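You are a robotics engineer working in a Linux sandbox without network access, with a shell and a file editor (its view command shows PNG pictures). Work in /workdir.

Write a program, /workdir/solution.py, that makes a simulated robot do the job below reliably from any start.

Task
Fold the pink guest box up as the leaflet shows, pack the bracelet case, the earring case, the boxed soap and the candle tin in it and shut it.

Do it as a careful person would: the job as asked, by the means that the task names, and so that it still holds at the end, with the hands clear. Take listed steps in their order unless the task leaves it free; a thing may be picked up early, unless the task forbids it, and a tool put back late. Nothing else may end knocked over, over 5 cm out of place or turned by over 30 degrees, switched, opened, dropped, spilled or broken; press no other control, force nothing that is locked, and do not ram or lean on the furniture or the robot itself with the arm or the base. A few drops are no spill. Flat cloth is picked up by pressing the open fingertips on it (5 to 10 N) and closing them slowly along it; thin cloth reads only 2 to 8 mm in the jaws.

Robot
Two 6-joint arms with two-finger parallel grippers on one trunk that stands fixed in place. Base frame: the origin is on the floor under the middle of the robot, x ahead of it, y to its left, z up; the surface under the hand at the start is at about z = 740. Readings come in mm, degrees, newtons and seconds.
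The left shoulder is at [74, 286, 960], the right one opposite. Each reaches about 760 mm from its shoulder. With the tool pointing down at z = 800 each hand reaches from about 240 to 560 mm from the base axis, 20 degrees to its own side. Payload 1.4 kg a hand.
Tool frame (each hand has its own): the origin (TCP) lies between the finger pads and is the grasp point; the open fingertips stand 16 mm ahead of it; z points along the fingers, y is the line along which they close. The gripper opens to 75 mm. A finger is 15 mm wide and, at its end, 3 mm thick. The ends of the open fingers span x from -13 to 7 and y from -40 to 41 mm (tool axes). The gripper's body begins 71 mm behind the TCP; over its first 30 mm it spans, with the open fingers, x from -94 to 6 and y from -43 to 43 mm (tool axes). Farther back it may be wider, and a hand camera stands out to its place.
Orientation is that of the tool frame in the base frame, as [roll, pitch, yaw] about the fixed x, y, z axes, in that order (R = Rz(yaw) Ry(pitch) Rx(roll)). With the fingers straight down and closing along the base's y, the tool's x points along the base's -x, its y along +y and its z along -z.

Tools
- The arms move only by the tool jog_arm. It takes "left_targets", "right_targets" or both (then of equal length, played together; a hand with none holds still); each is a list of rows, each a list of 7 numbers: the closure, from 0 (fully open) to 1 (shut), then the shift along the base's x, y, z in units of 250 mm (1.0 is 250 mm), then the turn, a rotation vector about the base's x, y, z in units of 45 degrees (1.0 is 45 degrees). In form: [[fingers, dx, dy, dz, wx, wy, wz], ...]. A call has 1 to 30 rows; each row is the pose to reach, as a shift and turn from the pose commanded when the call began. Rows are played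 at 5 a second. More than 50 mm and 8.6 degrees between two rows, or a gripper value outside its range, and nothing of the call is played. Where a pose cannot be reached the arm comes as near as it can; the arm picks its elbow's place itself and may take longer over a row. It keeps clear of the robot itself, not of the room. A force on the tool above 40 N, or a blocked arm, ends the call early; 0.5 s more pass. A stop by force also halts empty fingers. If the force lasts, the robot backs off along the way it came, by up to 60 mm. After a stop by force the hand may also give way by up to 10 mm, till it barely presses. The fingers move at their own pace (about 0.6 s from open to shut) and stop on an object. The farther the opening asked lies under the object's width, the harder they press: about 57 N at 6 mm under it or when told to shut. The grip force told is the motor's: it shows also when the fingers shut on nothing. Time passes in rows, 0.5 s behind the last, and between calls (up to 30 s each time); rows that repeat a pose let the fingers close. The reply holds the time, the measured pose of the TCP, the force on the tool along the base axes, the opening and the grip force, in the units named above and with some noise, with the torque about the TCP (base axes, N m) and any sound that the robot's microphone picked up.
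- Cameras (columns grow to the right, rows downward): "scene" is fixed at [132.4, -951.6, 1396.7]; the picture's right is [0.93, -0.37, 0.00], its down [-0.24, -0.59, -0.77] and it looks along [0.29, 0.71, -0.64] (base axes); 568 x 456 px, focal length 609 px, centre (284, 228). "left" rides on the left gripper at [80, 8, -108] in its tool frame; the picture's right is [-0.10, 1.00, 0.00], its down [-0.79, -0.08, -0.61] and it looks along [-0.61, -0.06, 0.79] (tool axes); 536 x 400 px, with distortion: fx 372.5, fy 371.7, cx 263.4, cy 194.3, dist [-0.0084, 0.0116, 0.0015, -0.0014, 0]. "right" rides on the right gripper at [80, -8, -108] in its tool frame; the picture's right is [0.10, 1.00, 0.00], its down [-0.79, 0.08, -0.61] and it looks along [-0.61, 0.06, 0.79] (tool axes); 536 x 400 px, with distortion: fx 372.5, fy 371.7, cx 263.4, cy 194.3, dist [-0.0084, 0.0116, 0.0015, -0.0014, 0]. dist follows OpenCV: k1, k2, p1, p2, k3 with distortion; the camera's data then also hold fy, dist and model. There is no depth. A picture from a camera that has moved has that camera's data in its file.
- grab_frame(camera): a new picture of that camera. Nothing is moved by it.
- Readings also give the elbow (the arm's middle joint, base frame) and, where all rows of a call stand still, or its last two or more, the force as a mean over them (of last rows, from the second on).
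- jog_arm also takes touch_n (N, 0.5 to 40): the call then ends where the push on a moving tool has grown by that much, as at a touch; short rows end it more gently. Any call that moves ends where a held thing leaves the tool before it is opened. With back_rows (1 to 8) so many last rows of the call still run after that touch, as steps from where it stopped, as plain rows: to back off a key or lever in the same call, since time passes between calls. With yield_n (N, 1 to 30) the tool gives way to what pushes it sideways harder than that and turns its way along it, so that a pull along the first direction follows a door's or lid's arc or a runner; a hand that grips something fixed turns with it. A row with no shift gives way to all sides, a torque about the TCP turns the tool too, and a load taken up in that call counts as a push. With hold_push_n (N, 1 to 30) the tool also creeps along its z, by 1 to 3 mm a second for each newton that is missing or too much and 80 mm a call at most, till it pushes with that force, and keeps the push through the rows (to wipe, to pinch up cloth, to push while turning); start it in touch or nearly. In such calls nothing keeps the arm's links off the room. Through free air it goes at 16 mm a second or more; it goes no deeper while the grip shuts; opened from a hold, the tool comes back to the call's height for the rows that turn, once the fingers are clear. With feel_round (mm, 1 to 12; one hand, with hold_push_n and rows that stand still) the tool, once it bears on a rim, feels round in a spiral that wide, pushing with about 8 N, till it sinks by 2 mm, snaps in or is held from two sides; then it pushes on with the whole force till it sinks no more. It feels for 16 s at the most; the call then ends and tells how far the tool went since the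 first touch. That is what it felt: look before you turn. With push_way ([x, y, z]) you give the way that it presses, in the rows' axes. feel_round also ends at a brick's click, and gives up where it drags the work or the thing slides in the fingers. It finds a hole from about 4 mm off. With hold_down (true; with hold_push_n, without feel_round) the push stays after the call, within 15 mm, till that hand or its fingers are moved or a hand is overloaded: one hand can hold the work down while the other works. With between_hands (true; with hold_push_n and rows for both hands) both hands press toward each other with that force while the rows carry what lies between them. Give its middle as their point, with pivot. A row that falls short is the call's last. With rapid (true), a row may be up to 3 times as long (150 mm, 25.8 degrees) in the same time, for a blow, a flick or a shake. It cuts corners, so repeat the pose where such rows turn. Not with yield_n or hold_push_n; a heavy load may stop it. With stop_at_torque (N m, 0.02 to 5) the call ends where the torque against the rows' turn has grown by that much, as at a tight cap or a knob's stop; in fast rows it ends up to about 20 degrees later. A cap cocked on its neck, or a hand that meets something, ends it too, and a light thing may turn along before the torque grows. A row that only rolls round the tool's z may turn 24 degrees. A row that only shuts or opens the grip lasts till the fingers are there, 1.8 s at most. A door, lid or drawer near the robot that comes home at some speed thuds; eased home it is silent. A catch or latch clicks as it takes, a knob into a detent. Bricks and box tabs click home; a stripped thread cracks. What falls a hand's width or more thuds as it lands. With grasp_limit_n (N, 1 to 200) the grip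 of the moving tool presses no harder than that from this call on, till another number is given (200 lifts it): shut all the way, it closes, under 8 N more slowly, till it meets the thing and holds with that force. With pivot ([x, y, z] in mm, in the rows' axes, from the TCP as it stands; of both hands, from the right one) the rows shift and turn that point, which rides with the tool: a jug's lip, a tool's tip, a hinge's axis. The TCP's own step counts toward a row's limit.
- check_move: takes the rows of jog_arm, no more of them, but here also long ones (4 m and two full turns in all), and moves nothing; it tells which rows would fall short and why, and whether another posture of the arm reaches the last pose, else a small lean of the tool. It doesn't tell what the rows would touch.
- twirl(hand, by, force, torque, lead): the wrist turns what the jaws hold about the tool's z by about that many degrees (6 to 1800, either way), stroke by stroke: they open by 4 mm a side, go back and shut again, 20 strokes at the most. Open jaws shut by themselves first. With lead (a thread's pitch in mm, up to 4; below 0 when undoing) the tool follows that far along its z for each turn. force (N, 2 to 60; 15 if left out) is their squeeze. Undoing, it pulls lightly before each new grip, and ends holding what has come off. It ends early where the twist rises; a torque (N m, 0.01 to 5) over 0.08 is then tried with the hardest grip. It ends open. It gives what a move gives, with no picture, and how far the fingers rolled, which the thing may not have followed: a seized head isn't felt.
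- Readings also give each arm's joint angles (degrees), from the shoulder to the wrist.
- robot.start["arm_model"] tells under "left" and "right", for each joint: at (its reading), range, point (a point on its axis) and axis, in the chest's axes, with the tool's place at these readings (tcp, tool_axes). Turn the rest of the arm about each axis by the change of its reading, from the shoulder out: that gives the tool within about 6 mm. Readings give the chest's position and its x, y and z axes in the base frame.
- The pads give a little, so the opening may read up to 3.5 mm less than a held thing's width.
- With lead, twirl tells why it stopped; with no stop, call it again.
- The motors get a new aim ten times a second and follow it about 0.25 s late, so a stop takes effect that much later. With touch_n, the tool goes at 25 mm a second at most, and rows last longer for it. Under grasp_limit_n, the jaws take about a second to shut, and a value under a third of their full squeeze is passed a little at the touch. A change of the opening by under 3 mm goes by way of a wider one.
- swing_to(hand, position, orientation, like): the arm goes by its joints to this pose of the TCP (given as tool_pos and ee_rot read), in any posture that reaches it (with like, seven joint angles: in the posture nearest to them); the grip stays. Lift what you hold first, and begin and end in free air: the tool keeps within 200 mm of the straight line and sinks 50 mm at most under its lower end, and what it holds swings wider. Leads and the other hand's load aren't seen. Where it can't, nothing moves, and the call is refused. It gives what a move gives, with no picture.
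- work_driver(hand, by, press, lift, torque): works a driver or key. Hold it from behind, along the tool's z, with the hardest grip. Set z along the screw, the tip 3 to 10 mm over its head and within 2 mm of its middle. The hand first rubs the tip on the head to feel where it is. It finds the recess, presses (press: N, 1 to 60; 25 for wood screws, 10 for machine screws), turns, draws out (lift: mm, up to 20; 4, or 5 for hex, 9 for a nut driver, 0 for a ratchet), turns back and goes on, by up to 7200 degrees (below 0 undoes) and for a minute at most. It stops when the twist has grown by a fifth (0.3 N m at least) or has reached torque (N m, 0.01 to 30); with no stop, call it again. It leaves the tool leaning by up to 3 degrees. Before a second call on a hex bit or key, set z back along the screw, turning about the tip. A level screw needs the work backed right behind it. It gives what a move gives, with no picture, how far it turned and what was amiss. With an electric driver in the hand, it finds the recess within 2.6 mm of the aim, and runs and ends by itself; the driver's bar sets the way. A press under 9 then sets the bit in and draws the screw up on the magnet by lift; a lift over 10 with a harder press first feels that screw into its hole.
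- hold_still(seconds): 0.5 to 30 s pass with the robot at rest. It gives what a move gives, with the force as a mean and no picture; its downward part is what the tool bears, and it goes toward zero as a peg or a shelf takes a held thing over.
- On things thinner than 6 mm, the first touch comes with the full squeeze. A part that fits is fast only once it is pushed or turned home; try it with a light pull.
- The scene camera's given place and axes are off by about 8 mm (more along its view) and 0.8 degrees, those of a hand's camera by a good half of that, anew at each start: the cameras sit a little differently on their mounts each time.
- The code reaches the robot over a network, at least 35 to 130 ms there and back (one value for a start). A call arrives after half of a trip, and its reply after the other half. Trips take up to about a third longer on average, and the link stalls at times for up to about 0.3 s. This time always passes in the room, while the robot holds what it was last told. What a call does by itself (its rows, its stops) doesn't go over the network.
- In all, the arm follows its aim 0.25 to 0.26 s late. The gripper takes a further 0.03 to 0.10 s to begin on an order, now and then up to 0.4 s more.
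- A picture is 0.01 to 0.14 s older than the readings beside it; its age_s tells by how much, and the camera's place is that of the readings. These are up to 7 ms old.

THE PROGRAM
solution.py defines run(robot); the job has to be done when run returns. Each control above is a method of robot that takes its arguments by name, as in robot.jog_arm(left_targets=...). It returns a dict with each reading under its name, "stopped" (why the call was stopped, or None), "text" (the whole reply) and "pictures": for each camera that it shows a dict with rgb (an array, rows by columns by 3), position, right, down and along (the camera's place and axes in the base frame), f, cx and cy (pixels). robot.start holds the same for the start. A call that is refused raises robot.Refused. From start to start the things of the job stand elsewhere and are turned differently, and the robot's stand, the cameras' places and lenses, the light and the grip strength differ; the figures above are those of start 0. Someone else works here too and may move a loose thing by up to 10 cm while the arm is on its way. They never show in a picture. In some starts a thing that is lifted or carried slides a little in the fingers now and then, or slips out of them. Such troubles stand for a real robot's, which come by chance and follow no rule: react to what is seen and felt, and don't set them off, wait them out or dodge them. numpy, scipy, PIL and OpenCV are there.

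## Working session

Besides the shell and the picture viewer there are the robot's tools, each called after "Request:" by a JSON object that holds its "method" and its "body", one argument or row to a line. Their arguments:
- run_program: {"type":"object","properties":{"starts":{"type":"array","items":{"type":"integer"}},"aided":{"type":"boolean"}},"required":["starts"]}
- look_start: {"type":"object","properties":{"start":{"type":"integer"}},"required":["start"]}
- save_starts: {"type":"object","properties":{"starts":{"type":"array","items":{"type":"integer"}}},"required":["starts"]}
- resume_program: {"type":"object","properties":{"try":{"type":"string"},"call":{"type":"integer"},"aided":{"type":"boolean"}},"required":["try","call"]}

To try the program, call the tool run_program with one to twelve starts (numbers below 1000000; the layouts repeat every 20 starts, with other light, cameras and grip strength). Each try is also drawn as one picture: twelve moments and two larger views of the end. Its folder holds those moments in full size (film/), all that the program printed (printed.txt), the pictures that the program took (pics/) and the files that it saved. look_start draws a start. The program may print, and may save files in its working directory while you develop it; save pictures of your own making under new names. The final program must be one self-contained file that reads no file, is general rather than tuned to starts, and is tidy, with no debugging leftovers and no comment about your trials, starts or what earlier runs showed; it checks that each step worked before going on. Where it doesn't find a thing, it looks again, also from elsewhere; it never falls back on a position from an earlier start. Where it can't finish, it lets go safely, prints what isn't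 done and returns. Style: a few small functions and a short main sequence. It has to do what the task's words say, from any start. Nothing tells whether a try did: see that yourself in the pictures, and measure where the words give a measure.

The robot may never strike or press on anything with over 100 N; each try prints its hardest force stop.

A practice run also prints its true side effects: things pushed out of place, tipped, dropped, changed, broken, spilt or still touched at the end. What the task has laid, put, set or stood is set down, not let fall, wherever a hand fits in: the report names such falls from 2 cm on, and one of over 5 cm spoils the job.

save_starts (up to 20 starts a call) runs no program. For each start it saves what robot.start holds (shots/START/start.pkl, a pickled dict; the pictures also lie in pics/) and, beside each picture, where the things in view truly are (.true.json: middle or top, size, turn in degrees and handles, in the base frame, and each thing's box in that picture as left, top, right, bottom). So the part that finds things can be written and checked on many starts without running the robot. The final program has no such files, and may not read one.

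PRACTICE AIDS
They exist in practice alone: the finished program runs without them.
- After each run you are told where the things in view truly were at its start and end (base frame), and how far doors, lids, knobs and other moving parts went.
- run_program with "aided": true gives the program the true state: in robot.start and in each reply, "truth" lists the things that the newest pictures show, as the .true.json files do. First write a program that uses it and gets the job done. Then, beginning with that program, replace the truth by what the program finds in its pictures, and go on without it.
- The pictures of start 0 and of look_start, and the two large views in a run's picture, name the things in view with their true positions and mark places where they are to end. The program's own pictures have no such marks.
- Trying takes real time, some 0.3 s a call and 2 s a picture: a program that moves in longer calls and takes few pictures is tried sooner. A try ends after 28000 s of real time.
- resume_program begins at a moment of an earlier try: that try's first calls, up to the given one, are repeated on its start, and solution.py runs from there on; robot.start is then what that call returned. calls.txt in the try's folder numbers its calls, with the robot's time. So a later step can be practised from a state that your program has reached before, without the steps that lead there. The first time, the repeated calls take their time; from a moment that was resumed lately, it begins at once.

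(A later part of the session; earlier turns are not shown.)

Request:
{"method": "run_program", "body": {
  "starts": [180,198,182,184,186,188,189,191,193,195],
  "aided": true
}}

```text
start 180: the program ran to its end; ended at 1008 s after 475 calls; force stops 0; side effects: none; picture: runs/070_start180/film.png
truly, at the start (base frame, mm): pink guest box middle [433.0, -181.0, 750.0], turned 179.0 degrees; bracelet case middle [338.0, 202.0, 760.0], turned -40.0 degrees; pink guest box inside top [433.0, -183.0, 752.0], turned 179.0 degrees; earring case middle [384.0, 73.0, 762.0], turned 19.0 degrees; boxed soap middle [470.0, 200.0, 760.0], turned 52.0 degrees; candle tin middle [433.0, -608.0, 762.0], turned 136.0 degrees; pink guest box right side middle [320.0, -179.0, 750.0], turned to 0.0 degrees (shut 90.0, open 0.0); pink guest box right back ear middle [318.0, -297.0, 750.0], turned to 0.0 degrees (shut 90.0, open 0.0); packing board middle [433.0, -203.0, 744.0], turned -91.0 degrees; pink guest box back wall middle [431.0, -299.0, 750.0], turned to -0.0 degrees (shut 90.0, open 0.0); pink guest box inner wall middle [436.0, -3.0, 750.0], turned to 0.0 degrees (shut 90.0, open 0.0); pink guest box right front ear middle [322.0, -62.0, 750.0], turned to -0.0 degrees (shut 90.0, open 0.0); pink guest box wall top middle [435.0, -33.0, 750.0], turned to -0.0 degrees (shut 90.0, open 0.0); pink guest box front wall middle [435.0, -63.0, 750.0], turned to -0.0 degrees (shut 90.0, open 0.0); pink guest box right lid wing middle [326.0, -414.0, 750.0], turned to 0.0 degrees (shut 90.0, open 0.0); pink guest box lid middle [429.0, -412.0, 750.0], turned to 0.0 degrees (shut 90.0, open 0.0)
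truly, at the end (base frame, mm): pink guest box middle [415.0, -19.0, 750.0], turned 178.0 degrees; bracelet case middle [354.0, 120.0, 760.0], turned -1.0 degrees; pink guest box inside top [415.0, -21.0, 752.0], turned 178.0 degrees; earring case middle [395.0, 299.0, 753.0], turned -1.0 degrees; boxed soap middle [470.0, 199.0, 760.0], turned 52.0 degrees; candle tin middle [433.0, -608.0, 762.0], turned 136.0 degrees; pink guest box wall top middle [418.0, 69.0, 804.0], turned to 88.3 degrees (shut 90.0, open 0.0); pink guest box right back ear middle [355.0, -106.0, 777.0], turned to 89.5 degrees (shut 90.0, open 0.0); pink guest box front wall middle [418.0, 73.0, 777.0], turned to 89.5 degrees (shut 90.0, open 0.0); pink guest box inner wall middle [418.0, 65.0, 778.0], turned to 91.0 degrees (shut 90.0, open 0.0); pink guest box right side middle [329.0, -16.0, 777.0], turned to 90.0 degrees (shut 90.0, open 0.0); pink guest box right lid wing middle [328.0, -251.0, 773.0], turned to 96.8 degrees (shut 90.0, open 0.0); pink guest box back wall middle [411.0, -137.0, 751.0], turned to 1.8 degrees (shut 90.0, open 0.0); pink guest box lid middle [407.0, -250.0, 752.0], turned to -1.7 degrees (shut 90.0, open 0.0); pink guest box left back ear middle [470.0, -110.0, 777.0], turned to 89.2 degrees (shut 90.0, open 0.0); packing board middle [433.0, -203.0, 744.0], turned -91.0 degrees
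truly, parts that move: pink guest box right side turns from 90 (shut) to 0 (open) degrees: 0 at the start, 0 to 158.4 on the way, 90 at the end; pink guest box right back ear turns from 90 (shut) to 0 (open) degrees: 0 at the start, -65.3 to 157.2 on the way, 89.5 at the end; pink guest box back wall turns from 90 (shut) to 0 (open) degrees: -0 at the start, -0.4 to 87.2 on the way, 1.8 at the end; pink guest box inner wall turns from 90 (shut) to 0 (open) degrees: 0 at the start, -0.2 to 107.7 on the way, 91 at the end; pink guest box right front ear turns from 90 (shut) to 0 (open) degrees: -0 at the start, -70.2 to 150 on the way, 89.6 at the end; pink guest box wall top turns from 90 (shut) to 0 (open) degrees: -0 at the start, -0 to 97.1 on the way, 88.3 at the end; pink guest box front wall turns from 90 (shut) to 0 (open) degrees: -0 at the start, -0.4 to 90.2 on the way, 89.5 at the end; pink guest box right lid wing turns from 90 (shut) to 0 (open) degrees: 0 at the start, 0 to 165 on the way, 96.8 at the end

start 198: the program ran to its end; ended at 841 s after 399 calls; force stops 0; side effects: none; picture: runs/070_start198/film.png
truly, at the start (base frame, mm): pink guest box middle [444.0, -57.0, 750.0], turned 178.0 degrees; bracelet case middle [463.0, 255.0, 760.0], turned -132.0 degrees; pink guest box inside top [444.0, -59.0, 752.0], turned 178.0 degrees; earring case middle [575.0, 232.0, 762.0], turned -105.0 degrees; boxed soap middle [451.0, 391.0, 756.0], turned -30.0 degrees; candle tin middle [491.0, -617.0, 753.0], turned 141.0 degrees; pink guest box right side middle [331.0, -53.0, 750.0], turned to -0.0 degrees (shut 90.0, open 0.0); pink guest box right back ear middle [327.0, -171.0, 750.0], turned to 0.0 degrees (shut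 90.0, open 0.0); packing board middle [443.0, -79.0, 744.0], turned -92.0 degrees; pink guest box back wall middle [440.0, -175.0, 750.0], turned to -0.0 degrees (shut 90.0, open 0.0); pink guest box right front ear middle [335.0, 64.0, 750.0], turned to -0.0 degrees (shut 90.0, open 0.0); pink guest box right lid wing middle [333.0, -288.0, 750.0], turned to 0.0 degrees (shut 90.0, open 0.0); pink guest box front wall middle [448.0, 61.0, 750.0], turned to -0.0 degrees (shut 90.0, open 0.0); pink guest box lid middle [436.0, -288.0, 750.0], turned to 0.0 degrees (shut 90.0, open 0.0); pink guest box wall top middle [449.0, 91.0, 750.0], turned to 0.0 degrees (shut 90.0, open 0.0); pink guest box left side middle [557.0, -61.0, 750.0], turned to -0.0 degrees (shut 90.0, open 0.0)
truly, at the end (base frame, mm): pink guest box middle [417.0, -18.0, 750.0], turned 177.0 degrees; bracelet case middle [463.0, 255.0, 760.0], turned -132.0 degrees; pink guest box inside top [417.0, -19.0, 752.0], turned 177.0 degrees; earring case middle [575.0, 232.0, 762.0], turned -105.0 degrees; boxed soap middle [451.0, 392.0, 756.0], turned -29.0 degrees; candle tin middle [491.0, -617.0, 753.0], turned 141.0 degrees; pink guest box right back ear middle [356.0, -104.0, 777.0], turned to 89.4 degrees (shut 90.0, open 0.0); pink guest box right side middle [330.0, -14.0, 777.0], turned to 89.4 degrees (shut 90.0, open 0.0); pink guest box back wall middle [412.0, -136.0, 751.0], turned to 2.1 degrees (shut 90.0, open 0.0); pink guest box wall top middle [421.0, 71.0, 804.0], turned to 87.7 degrees (shut 90.0, open 0.0); pink guest box right lid wing middle [324.0, -248.0, 774.0], turned to 87.7 degrees (shut 90.0, open 0.0); pink guest box left back ear middle [471.0, -109.0, 777.0],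 turned to 89.3 degrees (shut 90.0, open 0.0); pink guest box front wall middle [421.0, 74.0, 777.0], turned to 89.5 degrees (shut 90.0, open 0.0); packing board middle [443.0, -79.0, 744.0], turned -92.0 degrees; pink guest box inner wall middle [421.0, 67.0, 778.0], turned to 91.6 degrees (shut 90.0, open 0.0); pink guest box lid middle [407.0, -249.0, 753.0], turned to -1.4 degrees (shut 90.0, open 0.0)
truly, parts that move: pink guest box right side turns from 90 (shut) to 0 (open) degrees: -0 at the start, -0 to 159.9 on the way, 89.4 at the end; pink guest box right back ear turns from 90 (shut) to 0 (open) degrees: 0 at the start, -74.6 to 157.3 on the way, 89.4 at the end; pink guest box back wall turns from 90 (shut) to 0 (open) degrees: -0 at the start, -0.2 to 87.8 on the way, 2.1 at the end; pink guest box right front ear turns from 90 (shut) to 0 (open) degrees: -0 at the start, -74.6 to 149.7 on the way, 89.6 at the end; pink guest box right lid wing turns from 90 (shut) to 0 (open) degrees: 0 at the start, 0 to 151.3 on the way, 87.7 at the end; pink guest box front wall turns from 90 (shut) to 0 (open) degrees: -0 at the start, -0.2 to 90.4 on the way, 89.5 at the end; pink guest box lid turns from 90 (shut) to 0 (open) degrees: 0 at the start, -1.7 to 0.2 on the way, -1.4 at the end; pink guest box wall top turns from 90 (shut) to 0 (open) degrees: 0 at the start, 0 to 97.1 on the way, 87.7 at the end

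start 182: the program ran to its end; ended at 964 s after 480 calls; force stops 1, the hardest at 40 N; side effects: none; picture: runs/070_start182/film.png
truly, at the start (base frame, mm): pink guest box middle [458.0, 10.0, 750.0], turned 173.0 degrees; bracelet case middle [506.0, 327.0, 760.0], turned 54.0 degrees; pink guest box inside top [457.0, 8.0, 752.0], turned 173.0 degrees; earring case middle [403.0, 407.0, 759.0], turned -119.0 degrees; boxed soap middle [724.0, 216.0, 751.0], turned 88.0 degrees; candle tin middle [425.0, -510.0, 758.0], turned -76.0 degrees; pink guest box right back ear middle [330.0, -92.0, 750.0], turned to 0.0 degrees (shut 90.0, open 0.0); pink guest box right front ear middle [361.0, 141.0, 750.0], turned to -0.0 degrees (shut 90.0, open 0.0); pink guest box right lid wing middle [325.0, -210.0, 750.0], turned to 0.0 degrees (shut 90.0, open 0.0); pink guest box right side middle [345.0, 24.0, 750.0], turned to -0.0 degrees (shut 90.0, open 0.0); pink guest box back wall middle [442.0, -108.0, 750.0], turned to -0.0 degrees (shut 90.0, open 0.0); packing board middle [444.0, -47.0, 744.0], turned -90.0 degrees; pink guest box front wall middle [473.0, 127.0, 750.0], turned to -0.0 degrees (shut 90.0, open 0.0); pink guest box wall top middle [477.0, 157.0, 750.0], turned to 0.0 degrees (shut 90.0, open 0.0); pink guest box inner wall middle [481.0, 186.0, 750.0], turned to 0.0 degrees (shut 90.0, open 0.0); pink guest box lid middle [428.0, -220.0, 750.0], turned to 0.0 degrees (shut 90.0, open 0.0)
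truly, at the end (base frame, mm): pink guest box middle [394.0, 21.0, 750.0], turned 178.0 degrees; bracelet case middle [506.0, 328.0, 760.0], turned 54.0 degrees; pink guest box inside top [394.0, 19.0, 752.0], turned 178.0 degrees; earring case middle [403.0, 411.0, 759.0], turned -117.0 degrees; boxed soap middle [724.0, 216.0, 751.0], turned 88.0 degrees; candle tin middle [425.0, -512.0, 757.0], turned -77.0 degrees; pink guest box inner wall middle [396.0, 121.0, 808.0], turned to 75.8 degrees (shut 90.0, open 0.0); pink guest box wall top middle [397.0, 145.0, 796.0], turned to 33.1 degrees (shut 90.0, open 0.0); pink guest box right back ear middle [335.0, -66.0, 776.0], turned to 89.4 degrees (shut 90.0, open 0.0); pink guest box front wall middle [396.0, 129.0, 772.0], turned to 52.1 degrees (shut 90.0, open 0.0); pink guest box right front ear middle [339.0, 111.0, 776.0], turned to 88.2 degrees (shut 90.0, open 0.0); pink guest box left back ear middle [448.0, -69.0, 777.0], turned to 89.5 degrees (shut 90.0, open 0.0); pink guest box right side middle [308.0, 23.0, 777.0], turned to 91.0 degrees (shut 90.0, open 0.0); pink guest box left front ear middle [453.0, 109.0, 777.0], turned to 87.4 degrees (shut 90.0, open 0.0); pink guest box back wall middle [390.0, -97.0, 751.0], turned to 0.1 degrees (shut 90.0, open 0.0); packing board middle [444.0, -46.0, 744.0], turned -90.0 degrees
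truly, parts that move: pink guest box right back ear turns from 90 (shut) to 0 (open) degrees: 0 at the start, -74.9 to 157.3 on the way, 89.4 at the end; pink guest box right front ear turns from 90 (shut) to 0 (open) degrees: -0 at the start, -74.9 to 150.6 on the way, 88.2 at the end; pink guest box right lid wing turns from 90 (shut) to 0 (open) degrees: 0 at the start, 0 to 0.1 on the way, 0 at the end; pink guest box right side turns from 90 (shut) to 0 (open) degrees: -0 at the start, -0 to 160 on the way, 91 at the end; pink guest box back wall turns from 90 (shut) to 0 (open) degrees: -0 at the start, -0.2 to 1.7 on the way, 0.1 at the end; pink guest box front wall turns from 90 (shut) to 0 (open) degrees: -0 at the start, -0.4 to 90.6 on the way, 52.1 at the end; pink guest box wall top turns from 90 (shut) to 0 (open) degrees: 0 at the start, -0.8 to 60.3 on the way, 33.1 at the end; pink guest box inner wall turns from 90 (shut) to 0 (open) degrees: 0 at the start, -0.1 to 128.8 on the way, 75.8 at the end

start 184: the program ran to its end; ended at 981 s after 455 calls; force stops 1, the hardest at 44 N; side effects: none; picture: runs/070_start184/film.png
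truly, at the start (base frame, mm): pink guest box middle [282.0, -139.0, 750.0], turned 180.0 degrees; bracelet case middle [315.0, 296.0, 758.0], turned 128.0 degrees; pink guest box inside top [282.0, -141.0, 752.0], turned 180.0 degrees; earring case middle [276.0, 151.0, 762.0], turned -112.0 degrees; boxed soap middle [366.0, 106.0, 760.0], turned -152.0 degrees; candle tin middle [350.0, -575.0, 762.0], turned 50.0 degrees; pink guest box left back ear middle [394.0, -258.0, 750.0], turned to 0.0 degrees (shut 90.0, open 0.0); pink guest box back wall middle [281.0, -258.0, 750.0], turned to -0.0 degrees (shut 90.0, open 0.0); pink guest box left lid wing middle [383.0, -375.0, 750.0], turned to 0.0 degrees (shut 90.0, open 0.0); pink guest box left side middle [395.0, -140.0, 750.0], turned to -0.0 degrees (shut 90.0, open 0.0); packing board middle [282.0, -161.0, 744.0], turned -90.0 degrees; pink guest box lid middle [281.0, -371.0, 750.0], turned to 0.0 degrees (shut 90.0, open 0.0); pink guest box inner wall middle [283.0, 38.0, 750.0], turned to 0.0 degrees (shut 90.0, open 0.0); pink guest box wall top middle [283.0, 9.0, 750.0], turned to -0.0 degrees (shut 90.0, open 0.0); pink guest box front wall middle [283.0, -21.0, 750.0], turned to -0.0 degrees (shut 90.0, open 0.0); pink guest box right lid wing middle [178.0, -374.0, 750.0], turned to 0.0 degrees (shut 90.0, open 0.0)
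truly, at the end (base frame, mm): pink guest box middle [386.0, -27.0, 750.0], turned -180.0 degrees; bracelet case middle [315.0, 297.0, 758.0], turned 128.0 degrees; pink guest box inside top [386.0, -29.0, 752.0], turned -180.0 degrees; earring case middle [401.0, 337.0, 753.0], turned 180.0 degrees; boxed soap middle [380.0, 179.0, 760.0], turned 179.0 degrees; candle tin middle [349.0, -575.0, 762.0], turned 50.0 degrees; pink guest box right back ear middle [329.0, -115.0, 777.0], turned to 89.8 degrees (shut 90.0, open 0.0); pink guest box wall top middle [385.0, 62.0, 804.0], turned to 89.1 degrees (shut 90.0, open 0.0); pink guest box front wall middle [385.0, 65.0, 777.0], turned to 89.5 degrees (shut 90.0, open 0.0); pink guest box inner wall middle [385.0, 58.0, 777.0], turned to 90.1 degrees (shut 90.0, open 0.0); pink guest box right side middle [299.0, -27.0, 777.0], turned to 90.0 degrees (shut 90.0, open 0.0); packing board middle [282.0, -161.0, 744.0], turned -90.0 degrees; pink guest box right lid wing middle [305.0, -262.0, 773.0], turned to 91.5 degrees (shut 90.0, open 0.0); pink guest box back wall middle [386.0, -145.0, 751.0], turned to 1.8 degrees (shut 90.0, open 0.0); pink guest box left back ear middle [443.0, -115.0, 777.0], turned to 89.3 degrees (shut 90.0, open 0.0); pink guest box lid middle [386.0, -258.0, 753.0], turned to -1.5 degrees (shut 90.0, open 0.0)
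truly, parts that move: pink guest box left back ear turns from 90 (shut) to 0 (open) degrees: 0 at the start, -73.6 to 156.9 on the way, 89.3 at the end; pink guest box back wall turns from 90 (shut) to 0 (open) degrees: -0 at the start, -0.3 to 86.5 on the way, 1.8 at the end; pink guest box left lid wing turns from 90 (shut) to 0 (open) degrees: 0 at the start, 0 to 162.6 on the way, 95.3 at the end; pink guest box left side turns from 90 (shut) to 0 (open) degrees: -0 at the start, -0 to 159.6 on the way, 90 at the end; pink guest box lid turns from 90 (shut) to 0 (open) degrees: 0 at the start, -2.1 to 7.7 on the way, -1.5 at the end; pink guest box inner wall turns from 90 (shut) to 0 (open) degrees: 0 at the start, -0.2 to 113.2 on the way, 90.1 at the end; pink guest box wall top turns from 90 (shut) to 0 (open) degrees: -0 at the start, -0 to 97.2 on the way, 89.1 at the end; pink guest box front wall turns from 90 (shut) to 0 (open) degrees: -0 at the start, -0.5 to 90.1 on the way, 89.5 at the end

start 186: the program ran to its end; ended at 1021 s after 498 calls; force stops 1, the hardest at 40 N; side effects: none; picture: runs/070_start186/film.png
truly, at the start (base frame, mm): pink guest box middle [448.0, -28.0, 750.0], turned 179.0 degrees; bracelet case middle [542.0, 348.0, 760.0], turned -179.0 degrees; pink guest box inside top [448.0, -30.0, 752.0], turned 179.0 degrees; earring case middle [311.0, 179.0, 762.0], turned -176.0 degrees; boxed soap middle [405.0, 372.0, 760.0], turned 118.0 degrees; candle tin middle [414.0, -431.0, 762.0], turned -20.0 degrees; pink guest box right back ear middle [333.0, -143.0, 750.0], turned to 0.0 degrees (shut 90.0, open 0.0); pink guest box right side middle [335.0, -26.0, 750.0], turned to 0.0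 degrees (shut 90.0, open 0.0); pink guest box back wall middle [446.0, -146.0, 750.0], turned to -0.0 degrees (shut 90.0, open 0.0); pink guest box right lid wing middle [340.0, -261.0, 750.0], turned to 0.0 degrees (shut 90.0, open 0.0); packing board middle [448.0, -50.0, 744.0], turned -91.0 degrees; pink guest box right front ear middle [338.0, 92.0, 750.0], turned to -0.0 degrees (shut 90.0, open 0.0); pink guest box inner wall middle [452.0, 149.0, 750.0], turned to 0.0 degrees (shut 90.0, open 0.0); pink guest box lid middle [443.0, -259.0, 750.0], turned to 0.0 degrees (shut 90.0, open 0.0); pink guest box wall top middle [451.0, 120.0, 750.0], turned to -0.0 degrees (shut 90.0, open 0.0); pink guest box front wall middle [451.0, 90.0, 750.0], turned to -0.0 degrees (shut 90.0, open 0.0)
truly, at the end (base frame, mm): pink guest box middle [390.0, -3.0, 750.0], turned -179.0 degrees; bracelet case middle [542.0, 348.0, 760.0], turned -179.0 degrees; pink guest box inside top [390.0, -5.0, 752.0], turned -179.0 degrees; earring case middle [349.0, 272.0, 762.0], turned 178.0 degrees; boxed soap middle [405.0, 372.0, 760.0], turned 118.0 degrees; candle tin middle [332.0, -522.0, 753.0], turned -24.0 degrees; pink guest box right back ear middle [334.0, -92.0, 777.0], turned to 89.3 degrees (shut 90.0, open 0.0); pink guest box left back ear middle [448.0, -91.0, 777.0], turned to 89.3 degrees (shut 90.0, open 0.0); pink guest box back wall middle [391.0, -121.0, 751.0], turned to 1.9 degrees (shut 90.0, open 0.0); pink guest box right side middle [304.0, -4.0, 777.0], turned to 90.0 degrees (shut 90.0, open 0.0); pink guest box wall top middle [390.0, 86.0, 804.0], turned to 89.2 degrees (shut 90.0, open 0.0); pink guest box right front ear middle [332.0, 85.0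, 777.0], turned to 89.6 degrees (shut 90.0, open 0.0); packing board middle [448.0, -50.0, 744.0], turned -91.0 degrees; pink guest box front wall middle [389.0, 89.0, 777.0], turned to 89.5 degrees (shut 90.0, open 0.0); pink guest box inner wall middle [390.0, 82.0, 777.0], turned to 90.1 degrees (shut 90.0, open 0.0); pink guest box left side middle [477.0, -2.0, 777.0], turned to 90.0 degrees (shut 90.0, open 0.0)
truly, parts that move: pink guest box right back ear turns from 90 (shut) to 0 (open) degrees: 0 at the start, -74.5 to 157 on the way, 89.3 at the end; pink guest box right side turns from 90 (shut) to 0 (open) degrees: 0 at the start, 0 to 159.9 on the way, 90 at the end; pink guest box back wall turns from 90 (shut) to 0 (open) degrees: -0 at the start, -0.5 to 86.3 on the way, 1.9 at the end; pink guest box right lid wing turns from 90 (shut) to 0 (open) degrees: 0 at the start, 0 to 160 on the way, 93 at the end; pink guest box right front ear turns from 90 (shut) to 0 (open) degrees: -0 at the start, -74.6 to 150.3 on the way, 89.6 at the end; pink guest box inner wall turns from 90 (shut) to 0 (open) degrees: 0 at the start, -0.1 to 109.9 on the way, 90.1 at the end; pink guest box lid turns from 90 (shut) to 0 (open) degrees: 0 at the start, -1.9 to 1.3 on the way, -1.5 at the end; pink guest box wall top turns from 90 (shut) to 0 (open) degrees: -0 at the start, -0 to 97.3 on the way, 89.2 at the end

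start 188: the program ran to its end; ended at 824 s after 389 calls; force stops 0; side effects: none; picture: runs/070_start188/film.png
truly, at the start (base frame, mm): pink guest box middle [346.0, -79.0, 750.0], turned -179.0 degrees; bracelet case middle [330.0, 309.0, 760.0], turned -144.0 degrees; pink guest box inside top [346.0, -80.0, 752.0], turned -179.0 degrees; earring case middle [218.0, 163.0, 762.0], turned 115.0 degrees; boxed soap middle [444.0, 347.0, 759.0], turned 48.0 degrees; candle tin middle [503.0, -434.0, 762.0], turned -2.0 degrees; packing board middle [347.0, -100.0, 744.0], turned -89.0 degrees; pink guest box back wall middle [348.0, -197.0, 750.0], turned to -0.0 degrees (shut 90.0, open 0.0); pink guest box right side middle [233.0, -80.0, 750.0], turned to -0.0 degrees (shut 90.0, open 0.0); pink guest box right back ear middle [235.0, -198.0, 750.0], turned to 0.0 degrees (shut 90.0, open 0.0); pink guest box left side middle [459.0, -77.0, 750.0], turned to -0.0 degrees (shut 90.0, open 0.0); pink guest box inner wall middle [344.0, 99.0, 750.0], turned to 0.0 degrees (shut 90.0, open 0.0); pink guest box front wall middle [345.0, 40.0, 750.0], turned to -0.0 degrees (shut 90.0, open 0.0); pink guest box left back ear middle [461.0, -194.0, 750.0], turned to 0.0 degrees (shut 90.0, open 0.0); pink guest box wall top middle [344.0, 70.0, 750.0], turned to 0.0 degrees (shut 90.0, open 0.0); pink guest box right front ear middle [232.0, 37.0, 750.0], turned to -0.0 degrees (shut 90.0, open 0.0)
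truly, at the end (base frame, mm): pink guest box middle [394.0, -30.0, 750.0], turned -180.0 degrees; pink guest box inside top [394.0, -31.0, 752.0], turned -180.0 degrees; earring case middle [218.0, 163.0, 762.0], turned 115.0 degrees; boxed soap middle [444.0, 349.0, 758.0], turned 48.0 degrees; candle tin middle [502.0, -434.0, 762.0], turned -2.0 degrees; pink guest box right side middle [307.0, -30.0, 777.0], turned to 89.9 degrees (shut 90.0, open 0.0); pink guest box right back ear middle [337.0, -118.0, 777.0], turned to 89.5 degrees (shut 90.0, open 0.0); pink guest box wall top middle [394.0, 59.0, 804.0], turned to 89.1 degrees (shut 90.0, open 0.0); pink guest box right front ear middle [336.0, 59.0, 777.0], turned to 89.6 degrees (shut 90.0, open 0.0); pink guest box front wall middle [394.0, 62.0, 777.0], turned to 89.5 degrees (shut 90.0, open 0.0); packing board middle [347.0, -101.0, 744.0], turned -89.0 degrees; pink guest box inner wall middle [394.0, 55.0, 777.0], turned to 90.2 degrees (shut 90.0, open 0.0); pink guest box back wall middle [394.0, -148.0, 751.0], turned to 1.2 degrees (shut 90.0, open 0.0); pink guest box right lid wing middle [314.0, -265.0, 772.0], turned to 94.6 degrees (shut 90.0, open 0.0); pink guest box left back ear middle [451.0, -118.0, 777.0], turned to 89.4 degrees (shut 90.0, open 0.0); pink guest box left side middle [480.0, -29.0, 777.0], turned to 89.9 degrees (shut 90.0, open 0.0)
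truly, parts that move: pink guest box back wall turns from 90 (shut) to 0 (open) degrees: -0 at the start, -0.2 to 89 on the way, 1.2 at the end; pink guest box right side turns from 90 (shut) to 0 (open) degrees: -0 at the start, -0 to 155.2 on the way, 89.9 at the end; pink guest box right back ear turns from 90 (shut) to 0 (open) degrees: 0 at the start, -55.4 to 156.8 on the way, 89.5 at the end; pink guest box left side turns from 90 (shut) to 0 (open) degrees: -0 at the start, -0 to 156.9 on the way, 89.9 at the end; pink guest box inner wall turns from 90 (shut) to 0 (open) degrees: 0 at the start, 0 to 110 on the way, 90.2 at the end; pink guest box front wall turns from 90 (shut) to 0 (open) degrees: -0 at the start, -0.3 to 90.5 on the way, 89.5 at the end; pink guest box left back ear turns from 90 (shut) to 0 (open) degrees: 0 at the start, -60.4 to 157.1 on the way, 89.4 at the end; pink guest box wall top turns from 90 (shut) to 0 (open) degrees: 0 at the start, 0 to 97 on the way, 89.1 at the end

start 189: the program ran to its end; ended at 940 s after 451 calls; force stops 0; side effects: none; picture: runs/070_start189/film.png
truly, at the start (base frame, mm): pink guest box middle [448.0, -28.0, 750.0], turned 180.0 degrees; bracelet case middle [556.0, 388.0, 760.0], turned 170.0 degrees; pink guest box inside top [448.0, -30.0, 752.0], turned 180.0 degrees; earring case middle [481.0, 246.0, 762.0], turned 18.0 degrees; boxed soap middle [627.0, 286.0, 755.0], turned 82.0 degrees; candle tin middle [399.0, -456.0, 762.0], turned -11.0 degrees; pink guest box right back ear middle [335.0, -146.0, 750.0], turned to 0.0 degrees (shut 90.0, open 0.0); pink guest box right side middle [335.0, -28.0, 750.0], turned to -0.0 degrees (shut 90.0, open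 0.0); pink guest box right lid wing middle [345.0, -263.0, 750.0], turned to 0.0 degrees (shut 90.0, open 0.0); pink guest box right front ear middle [335.0, 89.0, 750.0], turned to -0.0 degrees (shut 90.0, open 0.0); pink guest box back wall middle [448.0, -147.0, 750.0], turned to -0.0 degrees (shut 90.0, open 0.0); packing board middle [448.0, -50.0, 744.0], turned -90.0 degrees; pink guest box lid middle [448.0, -260.0, 750.0], turned to 0.0 degrees (shut 90.0, open 0.0); pink guest box front wall middle [448.0, 90.0, 750.0], turned to -0.0 degrees (shut 90.0, open 0.0); pink guest box wall top middle [448.0, 120.0, 750.0], turned to -0.0 degrees (shut 90.0, open 0.0); pink guest box inner wall middle [448.0, 149.0, 750.0], turned to 0.0 degrees (shut 90.0, open 0.0)
truly, at the end (base frame, mm): pink guest box middle [401.0, 7.0, 750.0], turned -179.0 degrees; bracelet case middle [556.0, 388.0, 760.0], turned 170.0 degrees; pink guest box inside top [401.0, 6.0, 752.0], turned -179.0 degrees; earring case middle [481.0, 246.0, 762.0], turned 18.0 degrees; boxed soap middle [628.0, 285.0, 755.0], turned 83.0 degrees; candle tin middle [424.0, -544.0, 753.0], turned -1.0 degrees; pink guest box right lid wing middle [323.0, -229.0, 772.0], turned to 91.1 degrees (shut 90.0, open 0.0); pink guest box wall top middle [400.0, 96.0, 804.0], turned to 89.4 degrees (shut 90.0, open 0.0); pink guest box front wall middle [400.0, 99.0, 777.0], turned to 89.5 degrees (shut 90.0, open 0.0); pink guest box lid flap middle [406.0, -318.0, 772.0], turned to 69.7 degrees (shut 90.0, open 0.0); pink guest box inner wall middle [400.0, 92.0, 777.0], turned to 89.8 degrees (shut 90.0, open 0.0); pink guest box lid middle [405.0, -224.0, 752.0], turned to -1.8 degrees (shut 90.0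, open 0.0); pink guest box right back ear middle [345.0, -82.0, 777.0], turned to 89.7 degrees (shut 90.0, open 0.0); pink guest box left lid wing middle [484.0, -226.0, 772.0], turned to 98.9 degrees (shut 90.0, open 0.0); pink guest box back wall middle [403.0, -111.0, 751.0], turned to 1.6 degrees (shut 90.0, open 0.0); pink guest box right side middle [315.0, 6.0, 777.0], turned to 89.9 degrees (shut 90.0, open 0.0)
truly, parts that move: pink guest box right back ear turns from 90 (shut) to 0 (open) degrees: 0 at the start, -74.4 to 157.6 on the way, 89.7 at the end; pink guest box right side turns from 90 (shut) to 0 (open) degrees: -0 at the start, -0 to 159.8 on the way, 89.9 at the end; pink guest box right lid wing turns from 90 (shut) to 0 (open) degrees: 0 at the start, 0 to 156.9 on the way, 91.1 at the end; pink guest box right front ear turns from 90 (shut) to 0 (open) degrees: -0 at the start, -39.1 to 149.6 on the way, 89.6 at the end; pink guest box back wall turns from 90 (shut) to 0 (open) degrees: -0 at the start, -0.1 to 86.8 on the way, 1.6 at the end; pink guest box lid turns from 90 (shut) to 0 (open) degrees: 0 at the start, -1.8 to 0.2 on the way, -1.8 at the end; pink guest box front wall turns from 90 (shut) to 0 (open) degrees: -0 at the start, -0.2 to 90.5 on the way, 89.5 at the end; pink guest box wall top turns from 90 (shut) to 0 (open) degrees: -0 at the start, -0 to 97.3 on the way, 89.4 at the end

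start 191: the program ran to its end; ended at 984 s after 504 calls; force stops 2, the hardest at 49 N; side effects: none; picture: runs/070_start191/film.png
truly, at the start (base frame, mm): pink guest box middle [290.0, -166.0, 750.0], turned -179.0 degrees; pink guest box inside top [290.0, -167.0, 752.0], turned -179.0 degrees; earring case middle [313.0, 124.0, 762.0], turned 136.0 degrees; boxed soap middle [327.0, 256.0, 760.0], turned 94.0 degrees; candle tin middle [317.0, -610.0, 762.0], turned 144.0 degrees; pink guest box back wall middle [293.0, -284.0, 750.0], turned to -0.0 degrees (shut 90.0, open 0.0); packing board middle [291.0, -187.0, 744.0], turned -89.0 degrees; pink guest box left back ear middle [406.0, -281.0, 750.0], turned to 0.0 degrees (shut 90.0, open 0.0); pink guest box inner wall middle [287.0, 12.0, 750.0], turned to 0.0 degrees (shut 90.0, open 0.0); pink guest box left side middle [404.0, -163.0, 750.0], turned to -0.0 degrees (shut 90.0, open 0.0); pink guest box wall top middle [287.0, -18.0, 750.0], turned to 0.0 degrees (shut 90.0, open 0.0); pink guest box front wall middle [288.0, -47.0, 750.0], turned to -0.0 degrees (shut 90.0, open 0.0); pink guest box lid middle [295.0, -397.0, 750.0], turned to 0.0 degrees (shut 90.0, open 0.0); pink guest box left front ear middle [401.0, -46.0, 750.0], turned to -0.0 degrees (shut 90.0, open 0.0); pink guest box left lid wing middle [398.0, -398.0, 750.0], turned to 0.0 degrees (shut 90.0, open 0.0); pink guest box right lid wing middle [192.0, -402.0, 750.0], turned to 0.0 degrees (shut 90.0, open 0.0)
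truly, at the end (base frame, mm): pink guest box middle [387.0, -24.0, 750.0], turned -179.0 degrees; pink guest box inside top [387.0, -25.0, 752.0], turned -179.0 degrees; earring case middle [399.0, 196.0, 762.0], turned 91.0 degrees; candle tin middle [317.0, -610.0, 762.0], turned 144.0 degrees; pink guest box right back ear middle [331.0, -113.0, 777.0], turned to 89.4 degrees (shut 90.0, open 0.0); pink guest box right side middle [300.0, -25.0, 777.0], turned to 90.2 degrees (shut 90.0, open 0.0); pink guest box wall top middle [385.0, 65.0, 804.0], turned to 89.3 degrees (shut 90.0, open 0.0); pink guest box front wall middle [385.0, 68.0, 777.0], turned to 89.5 degrees (shut 90.0, open 0.0); pink guest box inner wall middle [385.0, 61.0, 777.0], turned to 89.9 degrees (shut 90.0, open 0.0); pink guest box back wall middle [389.0, -142.0, 751.0], turned to 1.6 degrees (shut 90.0, open 0.0); pink guest box left back ear middle [446.0, -111.0, 777.0], turned to 89.2 degrees (shut 90.0, open 0.0); packing board middle [291.0, -187.0, 744.0], turned -89.0 degrees; pink guest box left side middle [473.0, -22.0, 777.0], turned to 89.5 degrees (shut 90.0, open 0.0); pink guest box right lid wing middle [310.0, -260.0, 773.0], turned to 92.3 degrees (shut 90.0, open 0.0); pink guest box lid middle [391.0, -255.0, 752.0], turned to -1.4 degrees (shut 90.0, open 0.0); pink guest box left lid wing middle [471.0, -257.0, 773.0], turned to 95.7 degrees (shut 90.0, open 0.0)
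truly, parts that move: pink guest box back wall turns from 90 (shut) to 0 (open) degrees: -0 at the start, -0.5 to 86.2 on the way, 1.6 at the end; pink guest box left back ear turns from 90 (shut) to 0 (open) degrees: 0 at the start, -32.9 to 157 on the way, 89.2 at the end; pink guest box inner wall turns from 90 (shut) to 0 (open) degrees: 0 at the start, -0.1 to 109.6 on the way, 89.9 at the end; pink guest box left side turns from 90 (shut) to 0 (open) degrees: -0 at the start, -0 to 149.8 on the way, 89.5 at the end; pink guest box wall top turns from 90 (shut) to 0 (open) degrees: 0 at the start, 0 to 97.3 on the way, 89.3 at the end; pink guest box front wall turns from 90 (shut) to 0 (open) degrees: -0 at the start, -0.2 to 90 on the way, 89.5 at the end; pink guest box lid turns from 90 (shut) to 0 (open) degrees: 0 at the start, -2.1 to 8 on the way, -1.4 at the end; pink guest box left front ear turns from 90 (shut) to 0 (open) degrees: -0 at the start, -32.5 to 150.5 on the way, 89.6 at the end

start 193: the program ran to its end; ended at 868 s after 416 calls; force stops 0; side effects: none; picture: runs/070_start193/film.png
truly, at the start (base frame, mm): pink guest box middle [398.0, -78.0, 750.0], turned 180.0 degrees; bracelet case middle [375.0, 212.0, 760.0], turned 105.0 degrees; pink guest box inside top [398.0, -80.0, 752.0], turned 180.0 degrees; earring case middle [251.0, 156.0, 762.0], turned -141.0 degrees; boxed soap middle [488.0, 259.0, 760.0], turned 160.0 degrees; candle tin middle [533.0, -512.0, 762.0], turned 7.0 degrees; pink guest box right side middle [285.0, -78.0, 750.0], turned to 0.0 degrees (shut 90.0, open 0.0); pink guest box right back ear middle [285.0, -196.0, 750.0], turned to 0.0 degrees (shut 90.0, open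 0.0); packing board middle [398.0, -100.0, 744.0], turned -90.0 degrees; pink guest box back wall middle [398.0, -197.0, 750.0], turned to -0.0 degrees (shut 90.0, open 0.0); pink guest box right front ear middle [285.0, 39.0, 750.0], turned to -0.0 degrees (shut 90.0, open 0.0); pink guest box front wall middle [398.0, 40.0, 750.0], turned to -0.0 degrees (shut 90.0, open 0.0); pink guest box right lid wing middle [295.0, -313.0, 750.0], turned to 0.0 degrees (shut 90.0, open 0.0); pink guest box left side middle [511.0, -78.0, 750.0], turned to 0.0 degrees (shut 90.0, open 0.0); pink guest box lid middle [398.0, -310.0, 750.0], turned to 0.0 degrees (shut 90.0, open 0.0); pink guest box wall top middle [398.0, 70.0, 750.0], turned to -0.0 degrees (shut 90.0, open 0.0)
truly, at the end (base frame, mm): pink guest box middle [401.0, -18.0, 750.0], turned 178.0 degrees; bracelet case middle [337.0, 300.0, 760.0], turned 0.0 degrees; pink guest box inside top [401.0, -20.0, 752.0], turned 178.0 degrees; earring case middle [251.0, 156.0, 762.0], turned -141.0 degrees; boxed soap middle [488.0, 259.0, 760.0], turned 160.0 degrees; candle tin middle [533.0, -512.0, 762.0], turned 7.0 degrees; pink guest box right lid wing middle [313.0, -250.0, 772.0], turned to 94.7 degrees (shut 90.0, open 0.0); pink guest box lid flap middle [390.0, -343.0, 772.0], turned to 70.6 degrees (shut 90.0, open 0.0); pink guest box lid middle [393.0, -249.0, 752.0], turned to -1.5 degrees (shut 90.0, open 0.0); pink guest box left lid wing middle [473.0, -256.0, 772.0], turned to 95.1 degrees (shut 90.0, open 0.0); pink guest box wall top middle [404.0, 70.0, 804.0], turned to 89.3 degrees (shut 90.0, open 0.0); pink guest box right front ear middle [347.0, 72.0, 777.0], turned to 89.6 degrees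 (shut 90.0, open 0.0); pink guest box front wall middle [404.0, 73.0, 777.0], turned to 89.5 degrees (shut 90.0, open 0.0); pink guest box inner wall middle [404.0, 66.0, 777.0], turned to 89.9 degrees (shut 90.0, open 0.0); pink guest box back wall middle [397.0, -136.0, 751.0], turned to 1.3 degrees (shut 90.0, open 0.0); pink guest box right back ear middle [341.0, -105.0, 777.0], turned to 89.4 degrees (shut 90.0, open 0.0)
truly, parts that move: pink guest box right side turns from 90 (shut) to 0 (open) degrees: 0 at the start, 0 to 158.9 on the way, 89.9 at the end; pink guest box right back ear turns from 90 (shut) to 0 (open) degrees: 0 at the start, -71.3 to 157.3 on the way, 89.4 at the end; pink guest box back wall turns from 90 (shut) to 0 (open) degrees: -0 at the start, -0.2 to 87 on the way, 1.3 at the end; pink guest box right front ear turns from 90 (shut) to 0 (open) degrees: -0 at the start, -71.4 to 150.7 on the way, 89.6 at the end; pink guest box front wall turns from 90 (shut) to 0 (open) degrees: -0 at the start, -0.3 to 90.5 on the way, 89.5 at the end; pink guest box right lid wing turns from 90 (shut) to 0 (open) degrees: 0 at the start, 0 to 162 on the way, 94.7 at the end; pink guest box left side turns from 90 (shut) to 0 (open) degrees: 0 at the start, 0 to 160 on the way, 89.9 at the end; pink guest box lid turns from 90 (shut) to 0 (open) degrees: 0 at the start, -2.1 to 7.7 on the way, -1.5 at the end

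start 195: the program ran to its end; ended at 951 s after 464 calls; force stops 2, the hardest at 40 N; side effects: none; picture: runs/070_start195/film.png
truly, at the start (base frame, mm): pink guest box middle [493.0, 45.0, 750.0], turned 179.0 degrees; bracelet case middle [540.0, 465.0, 760.0], turned 106.0 degrees; pink guest box inside top [493.0, 43.0, 752.0], turned 179.0 degrees; earring case middle [379.0, 353.0, 762.0], turned -33.0 degrees; boxed soap middle [681.0, 280.0, 756.0], turned -60.0 degrees; candle tin middle [617.0, -389.0, 762.0], turned 11.0 degrees; pink guest box right back ear middle [378.0, -70.0, 750.0], turned to 0.0 degrees (shut 90.0, open 0.0); pink guest box right side middle [380.0, 48.0, 750.0], turned to -0.0 degrees (shut 90.0, open 0.0); pink guest box right lid wing middle [385.0, -187.0, 750.0], turned to 0.0 degrees (shut 90.0, open 0.0); pink guest box right front ear middle [383.0, 165.0, 750.0], turned to -0.0 degrees (shut 90.0, open 0.0); pink guest box back wall middle [491.0, -73.0, 750.0], turned to -0.0 degrees (shut 90.0, open 0.0); packing board middle [493.0, 23.0, 744.0], turned -91.0 degrees; pink guest box inner wall middle [497.0, 223.0, 750.0], turned to 0.0 degrees (shut 90.0, open 0.0); pink guest box wall top middle [496.0, 193.0, 750.0], turned to 0.0 degrees (shut 90.0, open 0.0); pink guest box lid middle [488.0, -186.0, 750.0], turned to 0.0 degrees (shut 90.0, open 0.0); pink guest box front wall middle [496.0, 163.0, 750.0], turned to -0.0 degrees (shut 90.0, open 0.0)
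truly, at the end (base frame, mm): pink guest box middle [419.0, 44.0, 750.0], turned 178.0 degrees; bracelet case middle [540.0, 468.0, 759.0], turned 105.0 degrees; pink guest box inside top [419.0, 42.0, 752.0], turned 178.0 degrees; earring case middle [379.0, 353.0, 762.0], turned -33.0 degrees; boxed soap middle [682.0, 280.0, 756.0], turned -61.0 degrees; candle tin middle [617.0, -389.0, 762.0], turned 11.0 degrees; pink guest box lid flap middle [410.0, -281.0, 772.0], turned to 68.8 degrees (shut 90.0, open 0.0); pink guest box right lid wing middle [331.0, -189.0, 772.0], turned to 90.7 degrees (shut 90.0, open 0.0); pink guest box wall top middle [421.0, 133.0, 804.0], turned to 89.4 degrees (shut 90.0, open 0.0); pink guest box lid middle [412.0, -187.0, 752.0], turned to -2.0 degrees (shut 90.0, open 0.0); pink guest box left lid wing middle [491.0, -193.0, 772.0], turned to 98.6 degrees (shut 90.0, open 0.0); pink guest box front wall middle [421.0, 136.0, 777.0], turned to 89.5 degrees (shut 90.0, open 0.0); pink guest box inner wall middle [421.0, 129.0, 777.0], turned to 89.9 degrees (shut 90.0, open 0.0); pink guest box left front ear middle [478.0, 131.0, 777.0], turned to 89.6 degrees (shut 90.0, open 0.0); pink guest box back wall middle [415.0, -74.0, 751.0], turned to 1.6 degrees (shut 90.0, open 0.0); pink guest box right back ear middle [359.0, -43.0, 777.0], turned to 89.3 degrees (shut 90.0, open 0.0)
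truly, parts that move: pink guest box right back ear turns from 90 (shut) to 0 (open) degrees: 0 at the start, -69.7 to 157.1 on the way, 89.3 at the end; pink guest box right side turns from 90 (shut) to 0 (open) degrees: -0 at the start, -0 to 158.3 on the way, 90 at the end; pink guest box right lid wing turns from 90 (shut) to 0 (open) degrees: 0 at the start, 0 to 156.3 on the way, 90.7 at the end; pink guest box right front ear turns from 90 (shut) to 0 (open) degrees: -0 at the start, -65.2 to 149.9 on the way, 89.6 at the end; pink guest box back wall turns from 90 (shut) to 0 (open) degrees: -0 at the start, -0.1 to 88 on the way, 1.6 at the end; pink guest box inner wall turns from 90 (shut) to 0 (open) degrees: 0 at the start, -0.1 to 108.4 on the way, 89.9 at the end; pink guest box wall top turns from 90 (shut) to 0 (open) degrees: 0 at the start, 0 to 97.1 on the way, 89.4 at the end; pink guest box lid turns from 90 (shut) to 0 (open) degrees: 0 at the start, -2.1 to 1.7 on the way, -2 at the end
```

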